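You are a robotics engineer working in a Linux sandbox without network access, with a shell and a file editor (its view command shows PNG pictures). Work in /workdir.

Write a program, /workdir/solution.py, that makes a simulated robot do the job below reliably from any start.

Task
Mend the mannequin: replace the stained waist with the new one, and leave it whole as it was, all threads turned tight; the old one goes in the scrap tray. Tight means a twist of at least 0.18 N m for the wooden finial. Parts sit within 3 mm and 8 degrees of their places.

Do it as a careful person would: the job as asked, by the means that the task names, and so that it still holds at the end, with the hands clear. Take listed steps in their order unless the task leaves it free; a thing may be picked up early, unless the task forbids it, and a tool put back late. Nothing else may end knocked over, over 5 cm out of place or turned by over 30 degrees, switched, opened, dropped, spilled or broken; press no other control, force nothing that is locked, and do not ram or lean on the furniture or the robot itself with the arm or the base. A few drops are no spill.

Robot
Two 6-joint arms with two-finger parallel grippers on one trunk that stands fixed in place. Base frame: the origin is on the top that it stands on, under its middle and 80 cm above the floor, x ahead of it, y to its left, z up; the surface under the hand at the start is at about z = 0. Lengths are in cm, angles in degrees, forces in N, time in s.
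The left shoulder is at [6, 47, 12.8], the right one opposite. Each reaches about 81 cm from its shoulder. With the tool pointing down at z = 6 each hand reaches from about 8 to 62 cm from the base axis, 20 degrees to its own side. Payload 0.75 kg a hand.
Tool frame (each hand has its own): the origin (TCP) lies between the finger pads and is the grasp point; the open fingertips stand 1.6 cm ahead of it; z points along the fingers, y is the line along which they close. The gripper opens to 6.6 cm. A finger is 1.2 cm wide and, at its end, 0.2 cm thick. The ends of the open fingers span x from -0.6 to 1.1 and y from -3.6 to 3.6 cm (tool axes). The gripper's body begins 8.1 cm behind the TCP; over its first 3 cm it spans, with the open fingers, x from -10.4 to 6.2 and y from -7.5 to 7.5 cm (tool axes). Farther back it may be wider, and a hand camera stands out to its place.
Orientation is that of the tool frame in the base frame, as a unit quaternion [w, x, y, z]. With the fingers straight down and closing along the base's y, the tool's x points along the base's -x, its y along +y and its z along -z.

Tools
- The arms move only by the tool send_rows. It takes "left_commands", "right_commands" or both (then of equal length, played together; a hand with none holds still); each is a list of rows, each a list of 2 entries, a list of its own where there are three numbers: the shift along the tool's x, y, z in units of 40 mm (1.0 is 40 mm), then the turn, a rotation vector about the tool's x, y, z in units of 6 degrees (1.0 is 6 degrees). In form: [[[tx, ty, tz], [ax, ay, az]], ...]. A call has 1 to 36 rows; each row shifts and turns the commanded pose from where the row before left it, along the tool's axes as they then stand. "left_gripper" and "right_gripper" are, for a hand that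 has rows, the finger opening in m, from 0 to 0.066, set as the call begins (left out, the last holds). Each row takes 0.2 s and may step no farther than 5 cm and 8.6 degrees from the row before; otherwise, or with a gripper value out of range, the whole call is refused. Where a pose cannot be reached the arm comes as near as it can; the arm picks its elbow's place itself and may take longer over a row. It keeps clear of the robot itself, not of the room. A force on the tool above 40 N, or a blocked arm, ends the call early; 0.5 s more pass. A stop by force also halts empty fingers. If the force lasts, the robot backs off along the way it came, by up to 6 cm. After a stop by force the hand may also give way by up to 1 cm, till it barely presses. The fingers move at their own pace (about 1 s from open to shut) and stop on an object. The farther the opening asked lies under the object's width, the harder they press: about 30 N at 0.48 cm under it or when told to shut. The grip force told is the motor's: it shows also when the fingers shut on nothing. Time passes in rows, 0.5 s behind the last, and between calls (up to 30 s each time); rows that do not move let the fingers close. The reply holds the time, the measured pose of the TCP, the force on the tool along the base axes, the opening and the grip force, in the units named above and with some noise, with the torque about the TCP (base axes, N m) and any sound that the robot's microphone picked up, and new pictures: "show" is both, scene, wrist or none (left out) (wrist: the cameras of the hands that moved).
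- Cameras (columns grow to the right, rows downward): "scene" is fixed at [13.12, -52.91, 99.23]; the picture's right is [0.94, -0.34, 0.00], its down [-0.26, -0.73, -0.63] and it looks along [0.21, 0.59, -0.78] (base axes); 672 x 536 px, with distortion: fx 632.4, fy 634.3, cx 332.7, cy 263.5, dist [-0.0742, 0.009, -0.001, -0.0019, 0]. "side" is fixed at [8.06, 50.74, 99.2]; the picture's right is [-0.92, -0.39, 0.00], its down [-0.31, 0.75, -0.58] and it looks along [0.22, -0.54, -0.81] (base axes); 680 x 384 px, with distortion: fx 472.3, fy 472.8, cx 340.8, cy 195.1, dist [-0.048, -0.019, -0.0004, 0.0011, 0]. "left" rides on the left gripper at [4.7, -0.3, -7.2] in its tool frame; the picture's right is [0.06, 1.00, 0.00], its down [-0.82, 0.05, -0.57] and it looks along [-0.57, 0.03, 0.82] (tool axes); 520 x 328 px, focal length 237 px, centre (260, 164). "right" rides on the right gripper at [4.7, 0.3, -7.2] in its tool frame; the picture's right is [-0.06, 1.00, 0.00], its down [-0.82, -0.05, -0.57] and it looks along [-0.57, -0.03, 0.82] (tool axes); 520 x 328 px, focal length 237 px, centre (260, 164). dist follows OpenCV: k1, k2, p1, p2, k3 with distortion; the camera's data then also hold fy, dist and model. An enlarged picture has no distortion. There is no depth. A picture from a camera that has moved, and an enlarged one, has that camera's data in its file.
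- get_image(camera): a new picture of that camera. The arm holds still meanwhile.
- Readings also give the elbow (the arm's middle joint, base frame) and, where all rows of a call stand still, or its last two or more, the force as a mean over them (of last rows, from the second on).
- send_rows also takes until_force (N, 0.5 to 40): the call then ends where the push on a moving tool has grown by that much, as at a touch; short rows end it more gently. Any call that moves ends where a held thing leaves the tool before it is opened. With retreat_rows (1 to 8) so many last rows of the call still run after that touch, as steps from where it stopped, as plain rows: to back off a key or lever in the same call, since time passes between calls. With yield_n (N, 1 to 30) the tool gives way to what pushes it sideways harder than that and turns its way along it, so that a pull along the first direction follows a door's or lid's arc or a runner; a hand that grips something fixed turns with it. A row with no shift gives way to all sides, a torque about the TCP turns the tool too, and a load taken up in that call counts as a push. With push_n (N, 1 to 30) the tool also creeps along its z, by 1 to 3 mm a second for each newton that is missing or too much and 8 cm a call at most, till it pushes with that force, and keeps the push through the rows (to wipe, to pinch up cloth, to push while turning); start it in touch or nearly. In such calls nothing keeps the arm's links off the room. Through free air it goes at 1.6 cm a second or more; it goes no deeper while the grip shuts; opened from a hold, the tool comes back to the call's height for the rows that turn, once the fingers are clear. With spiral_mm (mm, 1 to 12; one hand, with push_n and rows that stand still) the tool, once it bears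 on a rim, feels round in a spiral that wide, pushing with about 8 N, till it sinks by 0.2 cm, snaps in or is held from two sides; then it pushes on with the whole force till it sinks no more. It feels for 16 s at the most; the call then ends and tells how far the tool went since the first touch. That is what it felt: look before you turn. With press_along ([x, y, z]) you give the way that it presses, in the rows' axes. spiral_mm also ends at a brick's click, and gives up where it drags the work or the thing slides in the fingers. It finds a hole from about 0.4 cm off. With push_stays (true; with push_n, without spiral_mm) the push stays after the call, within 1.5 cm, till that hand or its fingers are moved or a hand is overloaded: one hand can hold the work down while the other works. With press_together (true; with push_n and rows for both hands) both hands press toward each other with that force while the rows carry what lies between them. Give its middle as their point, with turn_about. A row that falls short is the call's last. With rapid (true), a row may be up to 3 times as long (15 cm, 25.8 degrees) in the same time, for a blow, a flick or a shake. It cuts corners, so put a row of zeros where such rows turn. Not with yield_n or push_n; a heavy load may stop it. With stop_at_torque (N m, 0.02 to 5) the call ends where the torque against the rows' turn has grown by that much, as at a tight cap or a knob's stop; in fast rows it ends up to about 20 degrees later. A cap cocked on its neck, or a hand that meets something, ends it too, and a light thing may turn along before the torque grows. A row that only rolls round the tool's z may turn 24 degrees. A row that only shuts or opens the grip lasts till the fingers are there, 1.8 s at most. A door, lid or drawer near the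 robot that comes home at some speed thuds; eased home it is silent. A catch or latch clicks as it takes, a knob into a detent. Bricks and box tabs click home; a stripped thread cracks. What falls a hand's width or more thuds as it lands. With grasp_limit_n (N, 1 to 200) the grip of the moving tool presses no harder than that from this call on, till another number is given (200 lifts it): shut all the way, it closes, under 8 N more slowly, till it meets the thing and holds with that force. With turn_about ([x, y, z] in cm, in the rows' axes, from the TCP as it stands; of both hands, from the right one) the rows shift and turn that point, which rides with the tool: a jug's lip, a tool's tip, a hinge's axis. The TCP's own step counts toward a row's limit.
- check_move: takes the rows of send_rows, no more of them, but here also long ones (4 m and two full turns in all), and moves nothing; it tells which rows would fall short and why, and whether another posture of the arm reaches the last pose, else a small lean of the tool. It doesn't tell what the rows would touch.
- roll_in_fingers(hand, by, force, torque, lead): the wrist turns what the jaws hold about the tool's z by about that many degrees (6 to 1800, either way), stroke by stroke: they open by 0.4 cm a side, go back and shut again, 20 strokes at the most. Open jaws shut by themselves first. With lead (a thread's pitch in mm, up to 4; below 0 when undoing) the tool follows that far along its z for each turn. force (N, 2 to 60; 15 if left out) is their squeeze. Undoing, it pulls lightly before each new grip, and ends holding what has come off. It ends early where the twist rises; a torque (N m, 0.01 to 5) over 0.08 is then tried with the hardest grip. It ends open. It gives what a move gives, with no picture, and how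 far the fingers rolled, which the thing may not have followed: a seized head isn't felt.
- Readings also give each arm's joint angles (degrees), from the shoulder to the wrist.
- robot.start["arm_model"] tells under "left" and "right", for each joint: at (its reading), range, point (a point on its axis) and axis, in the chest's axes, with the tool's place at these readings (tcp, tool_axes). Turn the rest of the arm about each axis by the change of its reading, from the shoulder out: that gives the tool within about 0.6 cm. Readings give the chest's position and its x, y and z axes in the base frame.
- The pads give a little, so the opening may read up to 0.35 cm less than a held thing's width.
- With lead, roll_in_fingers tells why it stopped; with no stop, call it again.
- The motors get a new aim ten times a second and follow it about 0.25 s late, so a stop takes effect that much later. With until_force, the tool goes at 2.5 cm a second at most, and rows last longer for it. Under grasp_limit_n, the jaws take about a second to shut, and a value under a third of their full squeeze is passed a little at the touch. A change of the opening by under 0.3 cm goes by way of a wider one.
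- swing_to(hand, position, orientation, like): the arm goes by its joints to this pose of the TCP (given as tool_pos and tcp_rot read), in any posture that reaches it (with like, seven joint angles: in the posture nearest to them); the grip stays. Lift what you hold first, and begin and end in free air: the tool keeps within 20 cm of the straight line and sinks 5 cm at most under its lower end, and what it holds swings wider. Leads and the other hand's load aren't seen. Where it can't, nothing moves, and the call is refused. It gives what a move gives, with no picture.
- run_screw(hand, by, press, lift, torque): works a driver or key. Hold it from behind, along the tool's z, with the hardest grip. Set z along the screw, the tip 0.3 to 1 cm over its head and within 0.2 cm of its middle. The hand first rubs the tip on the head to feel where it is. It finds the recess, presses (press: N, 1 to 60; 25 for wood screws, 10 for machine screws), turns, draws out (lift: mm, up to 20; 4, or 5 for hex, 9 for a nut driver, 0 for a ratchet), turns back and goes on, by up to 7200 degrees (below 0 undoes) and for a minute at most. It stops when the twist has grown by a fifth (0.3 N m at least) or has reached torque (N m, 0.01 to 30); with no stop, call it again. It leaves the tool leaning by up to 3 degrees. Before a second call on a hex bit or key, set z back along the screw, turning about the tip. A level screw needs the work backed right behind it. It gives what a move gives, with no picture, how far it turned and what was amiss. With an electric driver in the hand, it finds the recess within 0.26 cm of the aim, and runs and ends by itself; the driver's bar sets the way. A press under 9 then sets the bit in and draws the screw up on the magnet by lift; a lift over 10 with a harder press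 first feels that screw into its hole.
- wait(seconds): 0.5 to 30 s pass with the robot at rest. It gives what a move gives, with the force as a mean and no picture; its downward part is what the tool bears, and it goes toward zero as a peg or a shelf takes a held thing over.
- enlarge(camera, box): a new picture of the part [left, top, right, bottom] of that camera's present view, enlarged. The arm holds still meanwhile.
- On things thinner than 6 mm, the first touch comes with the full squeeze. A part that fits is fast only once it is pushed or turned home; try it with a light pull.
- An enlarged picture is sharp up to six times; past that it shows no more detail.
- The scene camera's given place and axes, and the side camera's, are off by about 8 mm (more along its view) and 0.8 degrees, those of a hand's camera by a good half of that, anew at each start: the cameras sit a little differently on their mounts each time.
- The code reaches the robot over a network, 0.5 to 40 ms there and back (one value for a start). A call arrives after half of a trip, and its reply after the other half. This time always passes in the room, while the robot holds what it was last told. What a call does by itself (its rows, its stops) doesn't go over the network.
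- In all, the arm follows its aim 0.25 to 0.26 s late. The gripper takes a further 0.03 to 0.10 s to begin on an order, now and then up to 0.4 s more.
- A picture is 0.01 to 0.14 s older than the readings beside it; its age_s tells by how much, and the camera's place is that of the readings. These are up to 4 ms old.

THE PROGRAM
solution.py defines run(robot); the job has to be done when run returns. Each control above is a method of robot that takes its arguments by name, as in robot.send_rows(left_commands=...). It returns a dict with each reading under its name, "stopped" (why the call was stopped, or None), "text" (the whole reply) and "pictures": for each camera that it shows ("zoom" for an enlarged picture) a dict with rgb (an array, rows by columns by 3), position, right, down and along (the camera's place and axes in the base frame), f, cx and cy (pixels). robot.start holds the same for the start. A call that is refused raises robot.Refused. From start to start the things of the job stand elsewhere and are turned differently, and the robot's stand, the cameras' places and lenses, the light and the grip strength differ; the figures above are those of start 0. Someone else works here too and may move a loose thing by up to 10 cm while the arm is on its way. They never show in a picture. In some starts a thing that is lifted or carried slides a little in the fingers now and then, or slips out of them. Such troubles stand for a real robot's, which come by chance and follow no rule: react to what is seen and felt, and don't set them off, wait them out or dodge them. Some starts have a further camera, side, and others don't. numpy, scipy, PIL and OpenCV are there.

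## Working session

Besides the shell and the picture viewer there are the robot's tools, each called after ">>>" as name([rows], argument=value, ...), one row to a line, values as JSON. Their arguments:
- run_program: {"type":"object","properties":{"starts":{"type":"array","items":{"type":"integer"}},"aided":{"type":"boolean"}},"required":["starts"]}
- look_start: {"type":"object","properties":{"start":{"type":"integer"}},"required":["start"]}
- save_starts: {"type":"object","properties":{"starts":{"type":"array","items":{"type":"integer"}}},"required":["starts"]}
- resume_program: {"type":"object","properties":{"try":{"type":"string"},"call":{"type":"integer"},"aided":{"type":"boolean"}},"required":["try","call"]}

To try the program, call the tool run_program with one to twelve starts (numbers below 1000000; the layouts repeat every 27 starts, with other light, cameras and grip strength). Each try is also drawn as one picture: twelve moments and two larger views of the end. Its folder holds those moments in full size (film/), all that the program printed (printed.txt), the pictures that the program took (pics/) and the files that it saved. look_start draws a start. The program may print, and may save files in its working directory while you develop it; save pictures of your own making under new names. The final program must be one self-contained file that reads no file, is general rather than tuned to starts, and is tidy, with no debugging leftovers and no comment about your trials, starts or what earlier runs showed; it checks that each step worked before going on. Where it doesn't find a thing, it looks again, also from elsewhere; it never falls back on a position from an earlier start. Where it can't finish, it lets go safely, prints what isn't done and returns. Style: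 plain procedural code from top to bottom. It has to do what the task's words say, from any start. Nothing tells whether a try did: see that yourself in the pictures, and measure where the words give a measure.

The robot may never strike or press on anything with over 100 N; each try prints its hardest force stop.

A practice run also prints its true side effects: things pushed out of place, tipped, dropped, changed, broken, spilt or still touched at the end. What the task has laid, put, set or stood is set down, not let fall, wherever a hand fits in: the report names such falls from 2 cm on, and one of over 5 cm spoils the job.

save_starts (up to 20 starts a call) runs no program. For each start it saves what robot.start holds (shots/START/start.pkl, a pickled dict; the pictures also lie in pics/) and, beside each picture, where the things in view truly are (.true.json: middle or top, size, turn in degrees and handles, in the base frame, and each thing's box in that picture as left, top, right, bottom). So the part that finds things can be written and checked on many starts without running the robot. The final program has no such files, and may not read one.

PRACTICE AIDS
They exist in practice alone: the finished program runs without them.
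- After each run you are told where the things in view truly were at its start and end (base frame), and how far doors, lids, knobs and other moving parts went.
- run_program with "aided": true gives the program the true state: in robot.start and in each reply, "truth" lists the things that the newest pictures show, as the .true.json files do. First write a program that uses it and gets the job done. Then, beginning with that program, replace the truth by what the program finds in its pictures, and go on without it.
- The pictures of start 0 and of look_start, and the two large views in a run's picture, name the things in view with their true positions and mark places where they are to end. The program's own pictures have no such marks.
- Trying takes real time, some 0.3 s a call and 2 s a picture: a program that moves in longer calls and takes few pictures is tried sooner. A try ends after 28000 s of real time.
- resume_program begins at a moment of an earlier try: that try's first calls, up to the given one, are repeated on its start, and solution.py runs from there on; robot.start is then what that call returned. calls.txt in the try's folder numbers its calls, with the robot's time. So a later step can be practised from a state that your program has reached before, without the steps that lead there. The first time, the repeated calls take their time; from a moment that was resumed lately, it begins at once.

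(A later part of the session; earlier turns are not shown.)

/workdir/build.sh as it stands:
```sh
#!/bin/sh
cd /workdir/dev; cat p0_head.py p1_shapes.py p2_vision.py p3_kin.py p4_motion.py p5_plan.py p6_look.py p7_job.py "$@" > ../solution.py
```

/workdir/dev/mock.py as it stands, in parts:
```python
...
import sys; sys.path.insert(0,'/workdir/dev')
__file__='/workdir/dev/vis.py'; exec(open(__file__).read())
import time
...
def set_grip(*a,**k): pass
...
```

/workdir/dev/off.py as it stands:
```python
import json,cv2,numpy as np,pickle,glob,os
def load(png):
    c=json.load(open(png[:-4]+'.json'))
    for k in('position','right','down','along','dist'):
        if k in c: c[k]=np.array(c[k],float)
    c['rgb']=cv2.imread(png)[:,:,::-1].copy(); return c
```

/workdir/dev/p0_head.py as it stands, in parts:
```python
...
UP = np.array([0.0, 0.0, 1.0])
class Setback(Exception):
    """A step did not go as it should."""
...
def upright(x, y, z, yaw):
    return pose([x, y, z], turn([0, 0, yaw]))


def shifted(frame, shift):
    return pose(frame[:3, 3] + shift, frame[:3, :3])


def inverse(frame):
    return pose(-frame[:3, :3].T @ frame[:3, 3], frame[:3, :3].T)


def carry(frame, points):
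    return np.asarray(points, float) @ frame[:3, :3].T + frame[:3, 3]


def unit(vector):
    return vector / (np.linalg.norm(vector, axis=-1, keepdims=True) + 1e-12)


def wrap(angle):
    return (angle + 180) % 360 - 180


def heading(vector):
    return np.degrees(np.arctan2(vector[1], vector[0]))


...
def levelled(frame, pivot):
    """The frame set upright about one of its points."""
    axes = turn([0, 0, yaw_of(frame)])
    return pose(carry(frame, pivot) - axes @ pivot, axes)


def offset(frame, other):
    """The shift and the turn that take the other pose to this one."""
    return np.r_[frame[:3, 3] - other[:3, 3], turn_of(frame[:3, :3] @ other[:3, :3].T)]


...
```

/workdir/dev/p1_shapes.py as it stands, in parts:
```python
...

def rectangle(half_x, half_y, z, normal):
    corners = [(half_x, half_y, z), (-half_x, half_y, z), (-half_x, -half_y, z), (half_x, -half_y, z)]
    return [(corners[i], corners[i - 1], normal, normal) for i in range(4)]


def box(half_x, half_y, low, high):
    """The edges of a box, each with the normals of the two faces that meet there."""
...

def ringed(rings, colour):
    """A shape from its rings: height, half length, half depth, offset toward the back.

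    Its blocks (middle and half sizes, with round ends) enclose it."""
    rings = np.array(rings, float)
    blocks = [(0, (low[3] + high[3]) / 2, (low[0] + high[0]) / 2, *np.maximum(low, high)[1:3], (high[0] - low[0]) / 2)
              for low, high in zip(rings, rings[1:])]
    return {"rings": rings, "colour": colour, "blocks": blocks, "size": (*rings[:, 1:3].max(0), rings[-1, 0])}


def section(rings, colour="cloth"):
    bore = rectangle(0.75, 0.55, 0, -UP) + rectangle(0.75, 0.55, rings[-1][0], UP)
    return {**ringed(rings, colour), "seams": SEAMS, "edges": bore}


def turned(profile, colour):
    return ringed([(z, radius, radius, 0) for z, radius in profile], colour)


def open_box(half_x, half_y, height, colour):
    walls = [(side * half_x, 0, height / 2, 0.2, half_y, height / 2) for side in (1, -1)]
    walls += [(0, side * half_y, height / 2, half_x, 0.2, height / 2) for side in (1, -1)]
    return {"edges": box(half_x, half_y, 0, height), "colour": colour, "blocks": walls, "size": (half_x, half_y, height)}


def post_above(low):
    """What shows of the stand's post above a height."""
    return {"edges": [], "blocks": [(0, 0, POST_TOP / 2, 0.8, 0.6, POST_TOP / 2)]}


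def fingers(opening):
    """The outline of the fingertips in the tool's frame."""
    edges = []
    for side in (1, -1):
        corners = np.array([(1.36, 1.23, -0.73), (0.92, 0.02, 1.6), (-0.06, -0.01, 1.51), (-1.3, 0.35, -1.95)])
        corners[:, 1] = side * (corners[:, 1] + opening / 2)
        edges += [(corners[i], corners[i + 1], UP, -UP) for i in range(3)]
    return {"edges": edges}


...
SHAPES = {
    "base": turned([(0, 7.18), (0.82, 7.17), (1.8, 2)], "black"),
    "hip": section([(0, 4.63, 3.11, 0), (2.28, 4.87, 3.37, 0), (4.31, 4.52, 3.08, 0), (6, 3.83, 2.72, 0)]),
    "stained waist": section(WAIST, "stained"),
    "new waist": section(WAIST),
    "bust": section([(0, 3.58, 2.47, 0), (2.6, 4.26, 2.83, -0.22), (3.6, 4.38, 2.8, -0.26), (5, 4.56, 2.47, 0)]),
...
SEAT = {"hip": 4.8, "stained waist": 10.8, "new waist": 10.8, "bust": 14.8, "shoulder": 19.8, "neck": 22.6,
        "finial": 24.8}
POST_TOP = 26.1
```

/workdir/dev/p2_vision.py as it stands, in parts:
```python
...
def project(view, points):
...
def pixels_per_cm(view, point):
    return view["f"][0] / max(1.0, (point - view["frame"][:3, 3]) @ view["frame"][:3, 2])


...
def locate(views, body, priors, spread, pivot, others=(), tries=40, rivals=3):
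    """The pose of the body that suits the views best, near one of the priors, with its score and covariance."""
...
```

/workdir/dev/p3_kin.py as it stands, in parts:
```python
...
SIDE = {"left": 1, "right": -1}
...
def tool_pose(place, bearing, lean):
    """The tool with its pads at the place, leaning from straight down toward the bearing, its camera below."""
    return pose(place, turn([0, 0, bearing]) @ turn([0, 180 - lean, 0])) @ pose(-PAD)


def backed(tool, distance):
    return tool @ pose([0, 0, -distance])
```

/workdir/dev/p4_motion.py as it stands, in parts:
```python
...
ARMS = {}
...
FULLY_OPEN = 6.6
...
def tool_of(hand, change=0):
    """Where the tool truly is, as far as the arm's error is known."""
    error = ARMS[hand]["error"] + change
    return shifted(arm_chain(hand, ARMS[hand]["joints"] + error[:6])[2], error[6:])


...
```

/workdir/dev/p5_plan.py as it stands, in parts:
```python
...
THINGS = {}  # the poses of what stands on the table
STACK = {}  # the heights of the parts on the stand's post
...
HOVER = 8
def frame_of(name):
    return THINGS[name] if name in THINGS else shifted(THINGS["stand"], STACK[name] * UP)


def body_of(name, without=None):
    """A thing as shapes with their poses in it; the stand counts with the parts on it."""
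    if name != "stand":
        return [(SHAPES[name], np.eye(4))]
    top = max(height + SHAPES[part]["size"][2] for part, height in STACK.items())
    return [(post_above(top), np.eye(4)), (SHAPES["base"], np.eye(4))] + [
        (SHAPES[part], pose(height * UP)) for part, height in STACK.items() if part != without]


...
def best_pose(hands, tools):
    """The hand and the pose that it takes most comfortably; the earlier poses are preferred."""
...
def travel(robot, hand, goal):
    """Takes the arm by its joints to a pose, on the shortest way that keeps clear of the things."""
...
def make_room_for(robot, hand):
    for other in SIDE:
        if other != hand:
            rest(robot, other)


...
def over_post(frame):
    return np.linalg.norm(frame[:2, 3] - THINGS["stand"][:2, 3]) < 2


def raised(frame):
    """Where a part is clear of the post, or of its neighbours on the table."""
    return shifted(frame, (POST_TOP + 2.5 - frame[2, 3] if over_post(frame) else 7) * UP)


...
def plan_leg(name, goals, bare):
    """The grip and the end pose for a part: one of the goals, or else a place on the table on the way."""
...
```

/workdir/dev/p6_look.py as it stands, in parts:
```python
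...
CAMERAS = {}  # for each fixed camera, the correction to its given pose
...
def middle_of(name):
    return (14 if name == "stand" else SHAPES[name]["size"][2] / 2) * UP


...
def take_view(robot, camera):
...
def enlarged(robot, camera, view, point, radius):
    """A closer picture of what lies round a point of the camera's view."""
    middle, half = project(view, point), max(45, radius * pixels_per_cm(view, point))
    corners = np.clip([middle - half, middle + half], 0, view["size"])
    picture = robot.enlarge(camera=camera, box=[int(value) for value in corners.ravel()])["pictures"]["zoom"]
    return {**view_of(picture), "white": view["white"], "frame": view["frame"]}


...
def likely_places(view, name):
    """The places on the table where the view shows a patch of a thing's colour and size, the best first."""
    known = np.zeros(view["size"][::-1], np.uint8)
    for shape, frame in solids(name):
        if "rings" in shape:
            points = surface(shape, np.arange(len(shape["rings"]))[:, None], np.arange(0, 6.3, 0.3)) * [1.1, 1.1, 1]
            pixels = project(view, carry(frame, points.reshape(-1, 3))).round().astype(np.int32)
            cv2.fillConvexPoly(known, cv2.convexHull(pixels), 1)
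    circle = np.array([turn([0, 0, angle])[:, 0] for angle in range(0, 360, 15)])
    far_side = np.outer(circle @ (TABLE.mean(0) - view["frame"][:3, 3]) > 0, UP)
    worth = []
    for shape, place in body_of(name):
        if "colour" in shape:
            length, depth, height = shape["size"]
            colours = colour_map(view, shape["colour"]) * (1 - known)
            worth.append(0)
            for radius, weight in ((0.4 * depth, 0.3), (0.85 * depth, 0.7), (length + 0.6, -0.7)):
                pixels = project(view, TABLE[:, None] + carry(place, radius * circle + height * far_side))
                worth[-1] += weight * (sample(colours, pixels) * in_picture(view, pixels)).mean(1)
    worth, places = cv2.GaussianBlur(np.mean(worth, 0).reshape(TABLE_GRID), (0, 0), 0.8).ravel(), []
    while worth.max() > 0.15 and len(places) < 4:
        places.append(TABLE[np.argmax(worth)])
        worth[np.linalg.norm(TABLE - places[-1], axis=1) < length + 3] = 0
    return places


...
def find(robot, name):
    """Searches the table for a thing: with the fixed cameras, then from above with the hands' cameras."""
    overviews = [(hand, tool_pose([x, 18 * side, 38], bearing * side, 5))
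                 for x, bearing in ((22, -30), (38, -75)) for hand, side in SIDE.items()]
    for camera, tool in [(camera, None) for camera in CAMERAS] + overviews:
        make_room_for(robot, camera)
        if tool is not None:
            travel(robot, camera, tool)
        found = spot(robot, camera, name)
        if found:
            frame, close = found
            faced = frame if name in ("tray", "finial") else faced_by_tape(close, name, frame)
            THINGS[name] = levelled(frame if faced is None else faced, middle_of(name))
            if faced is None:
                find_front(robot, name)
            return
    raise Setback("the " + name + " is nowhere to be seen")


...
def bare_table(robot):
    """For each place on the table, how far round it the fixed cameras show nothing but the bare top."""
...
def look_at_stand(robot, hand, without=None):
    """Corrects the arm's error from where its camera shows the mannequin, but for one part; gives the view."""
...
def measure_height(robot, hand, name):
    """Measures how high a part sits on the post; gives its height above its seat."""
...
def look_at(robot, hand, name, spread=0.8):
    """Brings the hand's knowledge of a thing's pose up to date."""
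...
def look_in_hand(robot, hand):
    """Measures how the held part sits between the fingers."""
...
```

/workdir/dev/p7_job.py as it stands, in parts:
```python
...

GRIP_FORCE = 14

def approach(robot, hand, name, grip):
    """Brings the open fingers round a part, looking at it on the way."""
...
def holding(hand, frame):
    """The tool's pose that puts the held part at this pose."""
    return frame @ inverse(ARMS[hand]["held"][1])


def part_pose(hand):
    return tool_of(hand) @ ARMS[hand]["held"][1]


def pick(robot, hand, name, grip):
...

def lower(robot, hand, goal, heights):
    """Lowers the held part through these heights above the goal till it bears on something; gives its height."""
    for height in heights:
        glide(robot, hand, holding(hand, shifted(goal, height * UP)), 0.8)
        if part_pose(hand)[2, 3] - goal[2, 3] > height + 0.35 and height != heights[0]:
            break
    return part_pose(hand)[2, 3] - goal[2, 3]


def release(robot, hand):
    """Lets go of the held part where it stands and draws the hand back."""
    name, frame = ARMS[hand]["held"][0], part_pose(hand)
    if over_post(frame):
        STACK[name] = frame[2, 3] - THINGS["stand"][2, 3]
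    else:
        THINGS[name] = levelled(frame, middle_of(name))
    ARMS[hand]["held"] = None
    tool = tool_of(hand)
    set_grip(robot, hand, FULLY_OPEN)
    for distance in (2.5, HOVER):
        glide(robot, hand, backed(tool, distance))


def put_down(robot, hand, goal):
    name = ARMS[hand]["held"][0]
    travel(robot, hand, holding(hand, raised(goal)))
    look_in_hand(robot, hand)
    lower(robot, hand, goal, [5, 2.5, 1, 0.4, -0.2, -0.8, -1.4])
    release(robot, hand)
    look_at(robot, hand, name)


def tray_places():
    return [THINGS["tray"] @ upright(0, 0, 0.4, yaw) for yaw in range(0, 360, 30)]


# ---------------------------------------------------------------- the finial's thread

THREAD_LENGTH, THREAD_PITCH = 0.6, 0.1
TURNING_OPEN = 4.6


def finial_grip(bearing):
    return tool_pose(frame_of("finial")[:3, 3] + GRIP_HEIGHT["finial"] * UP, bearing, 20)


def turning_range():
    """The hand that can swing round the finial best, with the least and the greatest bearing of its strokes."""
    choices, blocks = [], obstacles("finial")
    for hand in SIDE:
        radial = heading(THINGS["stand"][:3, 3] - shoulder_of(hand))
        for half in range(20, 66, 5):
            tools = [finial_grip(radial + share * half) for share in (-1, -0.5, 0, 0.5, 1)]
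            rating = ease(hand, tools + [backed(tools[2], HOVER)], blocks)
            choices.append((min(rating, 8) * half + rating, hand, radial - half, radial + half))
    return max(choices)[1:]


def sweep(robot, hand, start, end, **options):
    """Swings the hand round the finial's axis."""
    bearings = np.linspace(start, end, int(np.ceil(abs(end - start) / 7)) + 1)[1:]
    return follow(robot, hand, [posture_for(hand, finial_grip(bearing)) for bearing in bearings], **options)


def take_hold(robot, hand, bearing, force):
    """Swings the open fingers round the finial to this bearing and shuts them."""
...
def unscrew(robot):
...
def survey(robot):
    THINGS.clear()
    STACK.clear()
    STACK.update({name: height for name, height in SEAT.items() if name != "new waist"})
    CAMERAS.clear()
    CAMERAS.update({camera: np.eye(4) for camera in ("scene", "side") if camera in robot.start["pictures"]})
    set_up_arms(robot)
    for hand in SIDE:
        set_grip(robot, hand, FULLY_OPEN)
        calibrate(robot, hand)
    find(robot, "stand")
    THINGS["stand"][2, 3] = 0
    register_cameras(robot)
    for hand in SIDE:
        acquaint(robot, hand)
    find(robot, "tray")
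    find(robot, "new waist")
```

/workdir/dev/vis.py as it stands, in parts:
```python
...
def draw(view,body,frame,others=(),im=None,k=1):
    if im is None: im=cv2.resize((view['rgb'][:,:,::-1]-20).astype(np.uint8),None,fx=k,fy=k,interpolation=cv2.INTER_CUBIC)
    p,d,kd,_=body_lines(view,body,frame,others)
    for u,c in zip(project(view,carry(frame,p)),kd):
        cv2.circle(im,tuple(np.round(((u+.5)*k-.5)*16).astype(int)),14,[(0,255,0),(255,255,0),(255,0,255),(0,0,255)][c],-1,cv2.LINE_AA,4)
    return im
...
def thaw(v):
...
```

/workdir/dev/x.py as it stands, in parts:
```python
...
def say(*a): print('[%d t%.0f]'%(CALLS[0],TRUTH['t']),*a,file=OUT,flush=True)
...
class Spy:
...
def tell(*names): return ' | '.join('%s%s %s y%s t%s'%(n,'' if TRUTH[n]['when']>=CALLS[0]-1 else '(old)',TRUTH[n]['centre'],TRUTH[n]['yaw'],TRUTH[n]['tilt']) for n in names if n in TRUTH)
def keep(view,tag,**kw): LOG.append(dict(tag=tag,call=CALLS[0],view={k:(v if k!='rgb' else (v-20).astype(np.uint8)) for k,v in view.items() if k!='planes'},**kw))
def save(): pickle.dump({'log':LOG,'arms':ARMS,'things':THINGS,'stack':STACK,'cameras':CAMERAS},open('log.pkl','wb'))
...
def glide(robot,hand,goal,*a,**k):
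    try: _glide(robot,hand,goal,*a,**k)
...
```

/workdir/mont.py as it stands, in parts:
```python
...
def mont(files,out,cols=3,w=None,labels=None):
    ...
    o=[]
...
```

View /workdir/v/a.png

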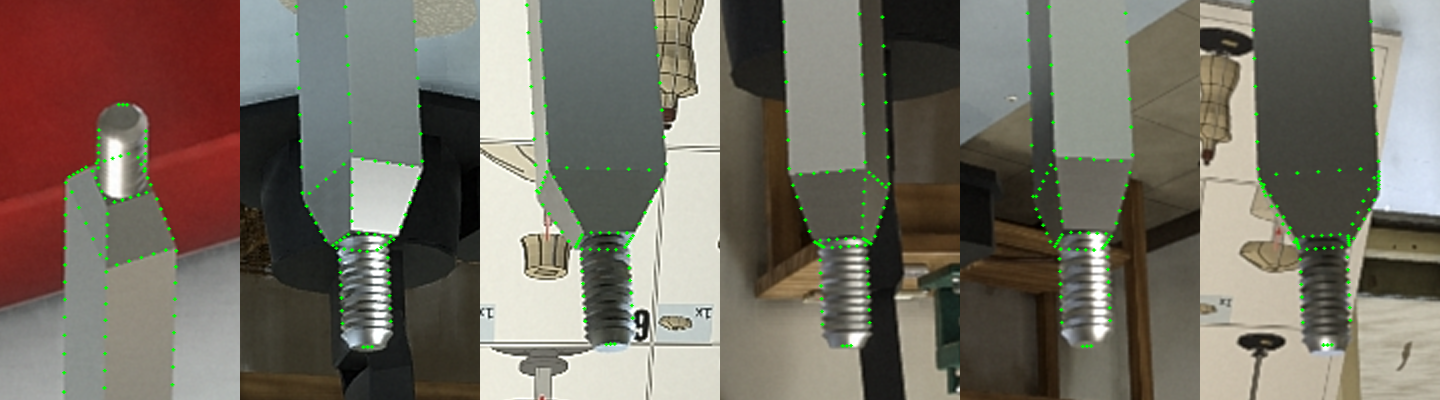

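```bash
cd /workdir; cat > dev/b3.py <<'E'
from vis import *
ims=[]
for r in('013_start0','013_start1','013_start11'):
    L=pickle.load(open(f'runs/{r}/log.pkl','rb'))['log']
    for e in L:
        if e['tag']=='spot' and e['name']=='tray' and e['score']>.4:
            v=thaw(e['view']); F=e['seen']; ims.append(draw(v,e['body'],F)[:, 60:-60])
for r,name,tag in(('013_start0','new waist','spot'),('013_start11','stained waist','look_at'),('013_start0','neck','look_at')):
    L=pickle.load(open(f'runs/{r}/log.pkl','rb'))['log']
    e=[e for e in L if e['tag']==tag and e['name']==name and e['score']>.4][-1]
    v=thaw(e['view']); F=e['seen']; k=5; im=draw(v,e['body'],F,k=k); c=carry(F,SHAPES[name]['size'][2]*UP); u=(project(v,c)*k).astype(int); s=int(2*pixels_per_cm(v,c)*k)
    ims.append(im[max(0,u[1]-s):u[1]+s,u[0]-s:u[0]+s])
mont(ims,'v/a.png',3,480)
E
python3 dev/b3.py
```

```text
(no output)
```

View /workdir/v/a.png

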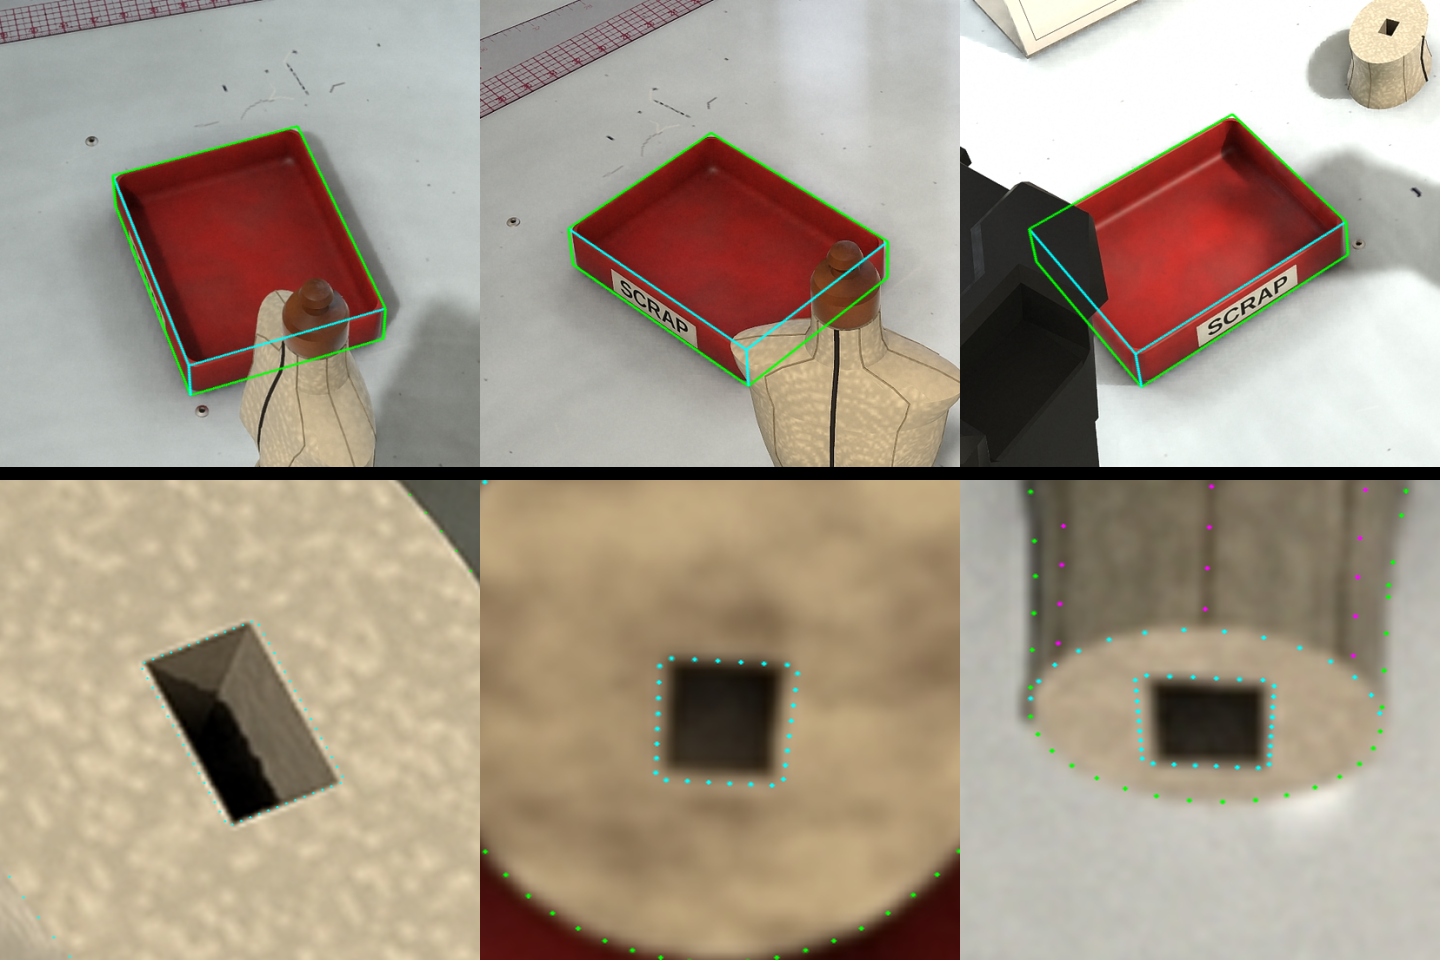

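```bash
cd /workdir; python3 - <<'E'
def sub(f,a,b):
    s=open(f).read(); assert s.count(a)==1,(f,a,s.count(a)); open(f,'w').write(s.replace(a,b))
def cut(f,a,b,new):
    s=open(f).read(); i=s.index(a); j=s.index(b,i) if b else len(s); open(f,'w').write(s[:i]+new+s[j:])
P1,P5,P6,P7=['/workdir/dev/'+n for n in('p1_shapes.py','p5_plan.py','p6_look.py','p7_job.py')]
cut(P1,'def rectangle','def ringed','''def corners(half_x, half_y, z):
    return np.array([(half_x, half_y, z), (-half_x, half_y, z), (-half_x, -half_y, z), (half_x, -half_y, z)])


def rectangle(half_x, half_y, z, normal):
    points = corners(half_x, half_y, z)
    return [(points[i - 1], points[i], normal, normal) for i in range(4)]


def bar(*levels):
    """The edges of a bar through rectangles (half sizes and height), each with the normals of its two faces."""
    rims = [corners(*level) for level in levels]
    faces = [[unit(np.cross(low[i] - low[i - 1], high[i] - low[i])) for i in range(4)]
             for low, high in zip(rims, rims[1:])]
    faces = [[-UP] * 4] + faces + [[UP] * 4]
    edges = [(rim[i - 1], rim[i], below[i], above[i])
             for rim, below, above in zip(rims, faces, faces[1:]) for i in range(4)]
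    return edges + [(low[i - 1], high[i - 1], face[i], face[i - 1])
                    for low, high, face in zip(rims, rims[1:], faces[1:]) for i in range(4)]


''')
sub(P1,"rectangle(0.75, 0.55, 0, -UP) + rectangle(0.75, 0.55, rings[-1][0], UP)","rectangle(0.74, 0.49, 0, -UP) + rectangle(0.74, 0.49, rings[-1][0], UP)")
sub(P1,'''    return {"edges": box(half_x, half_y, 0, height), "colour": colour, "blocks": walls, "size": (half_x, half_y, height)}''','''    return {"edges": bar((half_x - 0.15, half_y - 0.15, 0.1), (half_x - 0.05, half_y - 0.05, height)),
            "colour": colour, "blocks": walls, "size": (half_x, half_y, height)}''')
cut(P1,'def post_above','def fingers','''def post_above(low):
    """The shapes that show of the stand's post above a height: the bar with its taper, and the stud."""
    stud = turned([(24.8, 0.28), (25.88, 0.28), (POST_TOP, 0.2)], None)
    post = {"edges": bar((0.7, 0.45, low), (0.7, 0.45, 24.05), (0.3, 0.3, 24.8))[4:] if low < 24 else [],
            "blocks": [(0, 0, 12.4, 0.8, 0.6, 12.4)]}
    return [post, stud]


''')
sub(P1,"POST_TOP = 26.1","POST_TOP = 26.0")
sub(P1,'''    return {"rings": rings, "colour": colour, "blocks": blocks, "size": (*rings[:, 1:3].max(0), rings[-1, 0])}''','''    shape = {"rings": rings, "blocks": blocks, "size": (*rings[:, 1:3].max(0), rings[-1, 0])}
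    return {**shape, "colour": colour} if colour else shape''')
sub('/workdir/dev/p2_vision.py','''        if "rings" in shape:
            rings = shape["rings"]
            heights''','''        if "rings" in shape and "colour" in shape:
            rings = shape["rings"]
            heights''')
sub(P5,'''    return [(post_above(top), np.eye(4)), (SHAPES["base"], np.eye(4))] + [
''','''    return [(shape, np.eye(4)) for shape in post_above(top) + [SHAPES["base"]]] + [
''')
sub(P6,'''            THINGS[name] = levelled(frame if faced is None else faced, middle_of(name))
''','''            frame = levelled(frame if faced is None else faced, middle_of(name))
            sight = carry(frame, middle_of(name)) - close["frame"][:3, 3]
            height = np.clip(frame[2, 3], 0, 1 if name in SEAT else 0)
            THINGS[name] = shifted(frame, sight * (height - frame[2, 3]) / sight[2])
''')
sub(P7,'''    THINGS["stand"][2, 3] = 0
''','')
sub(P7,"GRIP_FORCE = 14","GRIP_FORCE = 20")
cut(P7,'def lower(','def release','''def lower(robot, hand, goal, heights, limit=5):
    """Lowers the held part through these heights above the goal till it bears on something; gives its height."""
    pushes = []
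    for height in heights:
        glide(robot, hand, holding(hand, shifted(goal, height * UP)), 0.8)
        push, now = ARMS[hand]["force"][2], part_pose(hand)[2, 3] - goal[2, 3]
        if pushes and (push > np.median(pushes) + limit or now > height + 0.6):
            break
        pushes.append(push)
    return now


''')
cut(P7,'def put_down','def tray_places','''def put_down(robot, hand, goal):
    name = ARMS[hand]["held"][0]
    travel(robot, hand, holding(hand, raised(goal)))
    look_in_hand(robot, hand)
    lower(robot, hand, goal, [5, 2.5, 1.2, 0.7, 0.3, -0.1, -0.5, -0.9, -1.3])
    release(robot, hand)
    look_at(robot, hand, name)


def sight_post(robot, hand, goal):
    """Looks at the post past the held part, from the one side and from the other."""
    above = holding(hand, raised(goal))
    along, across = unit(above[:3, 2] * [1, 1, 0]), above[:3, 1]
    for side in (1, -1):
        tools = [shifted(above, side * aside * across - back * along - UP) for back, aside in ((7, 8.5), (3, 7))]
        travel(robot, hand, best_pose([hand], tools)[1])
        look_at_stand(robot, hand)


def put_on_post(robot, hand, goal):
    """Threads the held part over the stud and guides it down to its seat."""
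    name, entry = ARMS[hand]["held"][0], POST_TOP - goal[2, 3]
    sight_post(robot, hand, goal)
    travel(robot, hand, holding(hand, raised(goal)))
    across = tool_of(hand)[:3, 1]
    for aside in (0, 0, 0.2, -0.2, 0, 0.4, -0.4):
        look_in_hand(robot, hand)
        if name == "finial":
            glide(robot, hand, holding(hand, shifted(goal, (entry + 2) * UP)))
            look_at_stand(robot, hand)
        heights = entry + np.array([1.3, 0.7, 0.3, 0, -0.25, -0.5])
        if lower(robot, hand, shifted(goal, aside * across), heights, 4) < entry - 0.3:
            break
        glide(robot, hand, holding(hand, raised(goal)))
    else:
        raise Setback("the " + name + " does not go onto the post")
    heights = [height for height in np.r_[entry - np.arange(0.9, 2.5, 0.5), np.arange(entry - 3.5, 0.9, -1.5)] if height > 0.7]
    height = lower(robot, hand, goal, heights + [0.4, 0.1, -0.2, -0.5][2 * (name == "finial"):], 9)
    release(robot, hand)
    if abs(measure_height(robot, hand, name) + SEAT[name] - goal[2, 3]) > 0.3:
        raise Setback("the " + name + " is not down on its seat")
    STACK[name] = goal[2, 3]


def seats(name):
    if name == "finial":
        return [THINGS["stand"] @ upright(0, 0, SEAT[name] + THREAD_LENGTH, yaw) for yaw in range(0, 360, 15)]
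    return [THINGS["stand"] @ upright(0, 0, SEAT[name], 0)]


''')
E
cat > dev/e9.py <<'E'
def move(robot,name,goals):
    for leg in range(3):
        (hand,lean,grip),goal=plan_leg(name,goals,bare_table(robot))
        pick(robot,hand,name,grip)
        if name=='finial' and not goals and 'side' in CAMERAS:
            try:
                c=take_view(robot,'scene')['frame'][:3,3]; P=np.array([28,14*SIDE[hand],36.]); b=heading(c-P)
                _,T=best_pose([hand],[tool_pose(P,b+d,l) for l in(125,115,105) for d in(0,30,-30,60,-60,90,-90)]); T0=tool_of(hand); travel(robot,hand,T)
                for cam in CAMERAS: keep(enlarged(robot,cam,take_view(robot,cam),part_pose(hand)[:3,3],3),'under')
                travel(robot,hand,T0)
            except Setback as e: say('skip',e)
        (put_on_post if over_post(goal) else put_down)(robot,hand,goal)
        if not goals or any(goal is g for g in goals): break
def screw_test(robot):
    hand,low,high=turning_range(); arm=ARMS[hand]; save()
    approach(robot,hand,'finial',inverse(frame_of('finial'))@finial_grip((low+high)/2))
    for k in range(32):
        take_hold(robot,hand,high,10); T0=arm['torque'][2]
        STACK['finial']-=.1; r=sweep(robot,hand,high,low,learn=False,stop_at_torque=.12); STACK['finial']+=.1-.03
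        take_view(robot,hand); say('stroke',k,r,round(high-heading(tool_of(hand)[:3,2])),'Tz',T0,arm['torque'][2],arm['force'],tell('finial','stand'))
        if r and STACK['finial']<SEAT['finial']+.1: break
        set_grip(robot,hand,TURNING_OPEN)
        if k%2: measure_height(robot,hand,'finial')
    else: return
    set_grip(robot,hand,TURNING_OPEN); b=(low+high)/2+25; take_hold(robot,hand,b,200)
    for k in range(12):
        sweep(robot,hand,b,b-3,learn=False); b-=3; take_view(robot,hand); say('tighten',k,round(wrap(heading(tool_of(hand)[:3,2])-b),1),arm['torque'],arm['force'],tell('finial','stand'))
    set_grip(robot,hand,FULLY_OPEN); glide(robot,hand,backed(tool_of(hand),HOVER))
def run(robot):
    robot=Spy(robot)
    try:
        survey(robot); unscrew(robot)
        for name in('finial','neck','shoulder','bust'): move(robot,name,[])
        move(robot,'stained waist',tray_places())
        for name in('new waist','bust','shoulder','neck','finial'): move(robot,name,seats(name))
        screw_test(robot); make_room_for(robot,None)
    except Exception: say(traceback.format_exc()); print(traceback.format_exc()[-200:])
    save()
E
cat > dev/b4.py <<'E'
from vis import *
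# refit logged looks with the post in the model
for r in sys.argv[1:]:
    L=pickle.load(open(f'runs/{r}/log.pkl','rb'))['log']; THINGS['stand']=np.eye(4)
    for k,e in enumerate(L):
        if e['tag']=='look_at_stand' and len(e['body'])<8:
            parts=e['body'][1:]; top=max(p[2,3]+s['size'][2] for s,p in parts); body=[(s,np.eye(4)) for s in post_above(top)]+parts
            F,s,C=locate([thaw(e['view'])],body,[e['prior']],e['spread'],e['pivot'],e['others'])
            print(k,len(parts),'%.2f %.2f'%(e['score'],s),carry(F,e['pivot'])-carry(e['seen'],e['pivot']),offset(F,e['seen'])[3:],np.sqrt(np.diag(C)))
    P=[e for e in L if e['tag']=='post'][4:]; STACK.update(hip=4.8)
    for e in P:
        v=thaw(e['view']); piv=carry(inverse(e['prior']),carry(v['frame'],[0,3,8])); F,s,C=locate([v],body_of('stand'),[e['prior']],[.3,.3,.3,.9,.9,.9],piv); print('post %.2f'%s,carry(F,[0,0,26])-carry(e['prior'],[0,0,26]),offset(F,e['prior'])[3:],np.sqrt(np.diag(C)))
E
python3 dev/b4.py 013_start0 | tail -14;  python3 dev/b4.py 013_start11 013_start5 013_start1| grep post
```

```text
23 6 0.54 0.54 [0. 0. 0.] [0. 0. 0.] [0.04 0.05 0.07 0.34 0.3  0.44]
25 6 0.57 0.57 [0. 0. 0.] [0. 0. 0.] [0.05 0.05 0.07 0.41 0.37 0.36]
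32 6 0.54 0.57 [ 0.   -0.01 -0.03] [-0.06  0.04  0.09] [0.07 0.12 0.09 0.68 0.32 0.58]
33 6 0.57 0.58 [ 0.01 -0.02 -0.02] [-0.05  0.17  0.09] [0.03 0.06 0.04 0.62 0.26 0.48]
37 5 0.61 0.60 [ 0.01 -0.02  0.02] [-0.05  0.05  0.04] [0.05 0.06 0.06 0.48 0.27 0.34]
38 5 0.63 0.62 [-0.    0.05 -0.03] [-0.07 -0.06 -0.08] [0.02 0.03 0.03 0.47 0.24 0.28]
42 4 0.61 0.64 [-0.01 -0.04 -0.02] [0.07 0.03 0.11] [0.05 0.05 0.04 0.31 0.16 0.52]
43 4 0.62 0.66 [0.01 0.01 0.01] [-0.03  0.41  0.43] [0.02 0.03 0.02 0.21 0.14 0.52]
47 3 0.66 0.70 [0.01 0.01 0.  ] [-0.02  0.06 -0.02] [0.07 0.03 0.05 0.32 0.11 0.64]
48 3 0.69 0.70 [-0.01  0.02 -0.  ] [-0.18 -0.14 -0.06] [0.02 0.03 0.02 0.23 0.09 0.47]
post 0.67 [0.   0.02 0.06] [0.26 0.06 0.22] [0.12 0.23 0.09 0.5  0.18 0.66]
post 0.79 [0.14 0.07 0.29] [-0.06 -0.67 -0.04] [0.19 0.15 0.09 0.24 0.47 0.73]
post 0.74 [ 0.03 -0.1   0.02] [-0.18  0.43  0.09] [0.1  0.16 0.07 0.74 0.42 0.73]
post 0.78 [0.04 0.02 0.11] [-0.23 -0.18  0.01] [0.17 0.07 0.07 0.29 0.79 0.79]
post 0.68 [ 0.05 -0.01  0.32] [ 0.34 -0.45  0.26] [0.2  0.15 0.09 0.31 0.43 0.7 ]
post 0.67 [-0.22 -0.01  0.11] [-0.44 -0.16 -0.05] [0.14 0.21 0.08 0.47 0.24 0.72]
post 0.71 [0.24 0.02 0.07] [ 0.62 -0.29 -0.28] [0.17 0.06 0.06 0.24 0.8  0.78]
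post 0.70 [-0.1  -0.02  0.03] [-0.19  0.05  0.33] [0.1  0.16 0.07 0.75 0.4  0.78]
post 0.72 [ 0.17 -0.07  0.04] [ 0.46 -0.21  0.06] [0.19 0.14 0.09 0.24 0.48 0.73]
post 0.75 [-0.04 -0.07  0.07] [-0.24  0.11 -0.59] [0.12 0.22 0.09 0.5  0.18 0.65]
post 0.80 [ 0.24  0.01 -0.03] [ 0.44 -0.02  0.07] [0.17 0.06 0.06 0.23 0.81 0.87]
post 0.76 [-0.05 -0.13  0.02] [-0.09  0.24  0.28] [0.07 0.17 0.07 0.81 0.28 0.69]
post 0.75 [-0.02 -0.1  -0.05] [ 0.14 -0.58 -0.01] [0.12 0.22 0.07 0.48 0.23 0.67]
post 0.73 [0.06 0.36 0.22] [ 0.65 -0.18  0.98] [0.2  0.17 0.13 0.47 0.63 0.75]
post 0.72 [ 0.02  0.01 -0.01] [ 0.18 -0.35  0.02] [0.12 0.13 0.06 0.66 0.57 0.69]
post 0.79 [-0.02  0.17  0.14] [0.07 0.02 0.18] [0.15 0.09 0.05 0.42 0.75 0.86]
```

```bash
cd /workdir && ls -la . dev runs && cat build.sh && wc -l dev/p*.py dev/x.py dev/e9.py
```

```text
.:
total 108
drwxr-xr-x  8 agent agent  4096 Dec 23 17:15 .
drwxr-xr-x 22 root  root   4096 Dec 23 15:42 ..
-rwxr-xr-x  1 agent agent   145 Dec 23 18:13 build.sh
drwxr-xr-x  3 agent agent  4096 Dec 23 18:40 dev
-rw-r--r--  1 agent agent   864 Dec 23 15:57 mont.py
drwxr-xr-x  2 agent agent  4096 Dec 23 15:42 pics
drwxr-xr-x 19 agent agent  4096 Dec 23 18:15 runs
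drwxr-xr-x 31 agent agent  4096 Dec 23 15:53 shots
-rw-r--r--  1 agent agent 66064 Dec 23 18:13 solution.py
drwxr-xr-x  3 agent agent  4096 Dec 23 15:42 start0
drwxr-xr-x  2 agent agent  4096 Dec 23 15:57 v

dev:
total 172
drwxr-xr-x 3 agent agent  4096 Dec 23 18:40 .
drwxr-xr-x 8 agent agent  4096 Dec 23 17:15 ..
-rw-r--r-- 1 agent agent  1009 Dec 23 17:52 a5.py
-rw-r--r-- 1 agent agent  1360 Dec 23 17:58 a6.py
-rw-r--r-- 1 agent agent   618 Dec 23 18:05 a7.py
-rw-r--r-- 1 agent agent  1289 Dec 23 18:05 a8.py
-rw-r--r-- 1 agent agent   383 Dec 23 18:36 b1.py
-rw-r--r-- 1 agent agent  3940 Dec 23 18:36 b2.py
-rw-r--r-- 1 agent agent   821 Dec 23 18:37 b3.py
-rw-r--r-- 1 agent agent   994 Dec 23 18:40 b4.py
-rw-r--r-- 1 agent agent  4842 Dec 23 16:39 ba.py
-rw-r--r-- 1 agent agent  1305 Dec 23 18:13 e8.py
-rw-r--r-- 1 agent agent  2359 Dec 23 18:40 e9.py
-rw-r--r-- 1 agent agent  3053 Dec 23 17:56 fing.py
-rw-r--r-- 1 agent agent  3394 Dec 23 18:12 mock.py
-rw-r--r-- 1 agent agent   255 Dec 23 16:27 off.py
drwxr-xr-x 2 agent agent  4096 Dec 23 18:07 old
-rw-r--r-- 1 agent agent  2371 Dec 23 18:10 p0_head.py
-rw-r--r-- 1 agent agent  4584 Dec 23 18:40 p1_shapes.py
-rw-r--r-- 1 agent agent 20285 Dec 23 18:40 p2_vision.py
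-rw-r--r-- 1 agent agent  2117 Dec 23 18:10 p3_kin.py
-rw-r--r-- 1 agent agent  4477 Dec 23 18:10 p4_motion.py
-rw-r--r-- 1 agent agent  9964 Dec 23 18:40 p5_plan.py
-rw-r--r-- 1 agent agent 11765 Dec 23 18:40 p6_look.py
-rw-r--r-- 1 agent agent  8542 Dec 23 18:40 p7_job.py
-rw-r--r-- 1 agent agent  1405 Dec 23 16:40 t2.py
-rw-r--r-- 1 agent agent   743 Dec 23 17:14 t3.py
-rw-r--r-- 1 agent agent   714 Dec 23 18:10 t4.py
-rw-r--r-- 1 agent agent  2184 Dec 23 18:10 vis.py
-rw-r--r-- 1 agent agent  3393 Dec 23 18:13 x.py

runs:
total 76
drwxr-xr-x 19 agent agent 4096 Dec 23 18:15 .
drwxr-xr-x  8 agent agent 4096 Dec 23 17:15 ..
drwxr-xr-x  4 agent agent 4096 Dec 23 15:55 003_start1
drwxr-xr-x  4 agent agent 4096 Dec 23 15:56 004_start1
drwxr-xr-x  4 agent agent 4096 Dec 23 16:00 005_start0
drwxr-xr-x  4 agent agent 4096 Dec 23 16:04 006_start1
drwxr-xr-x  4 agent agent 4096 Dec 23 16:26 007_start1
drwxr-xr-x  4 agent agent 4096 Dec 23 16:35 008_start0
drwxr-xr-x  4 agent agent 4096 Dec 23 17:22 009_start1
drwxr-xr-x  4 agent agent 4096 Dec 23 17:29 010_start1
drwxr-xr-x  4 agent agent 4096 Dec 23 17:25 010_start22
drwxr-xr-x  4 agent agent 4096 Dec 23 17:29 010_start9
drwxr-xr-x  4 agent agent 4096 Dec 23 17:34 011_start9
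drwxr-xr-x  4 agent agent 4096 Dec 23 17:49 012_start0
drwxr-xr-x  4 agent agent 4096 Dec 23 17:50 012_start5
drwxr-xr-x  4 agent agent 4096 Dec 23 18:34 013_start0
drwxr-xr-x  4 agent agent 4096 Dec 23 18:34 013_start1
drwxr-xr-x  4 agent agent 4096 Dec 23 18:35 013_start11
drwxr-xr-x  4 agent agent 4096 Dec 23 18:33 013_start5
#!/bin/sh
cd /workdir/dev; cat p0_head.py p1_shapes.py p2_vision.py p3_kin.py p4_motion.py p5_plan.py p6_look.py p7_job.py "$@" > ../solution.py
   91 dev/p0_head.py
   99 dev/p1_shapes.py
  365 dev/p2_vision.py
   47 dev/p3_kin.py
  104 dev/p4_motion.py
  211 dev/p5_plan.py
  232 dev/p6_look.py
  220 dev/p7_job.py
   49 dev/x.py
   38 dev/e9.py
 1456 total
```

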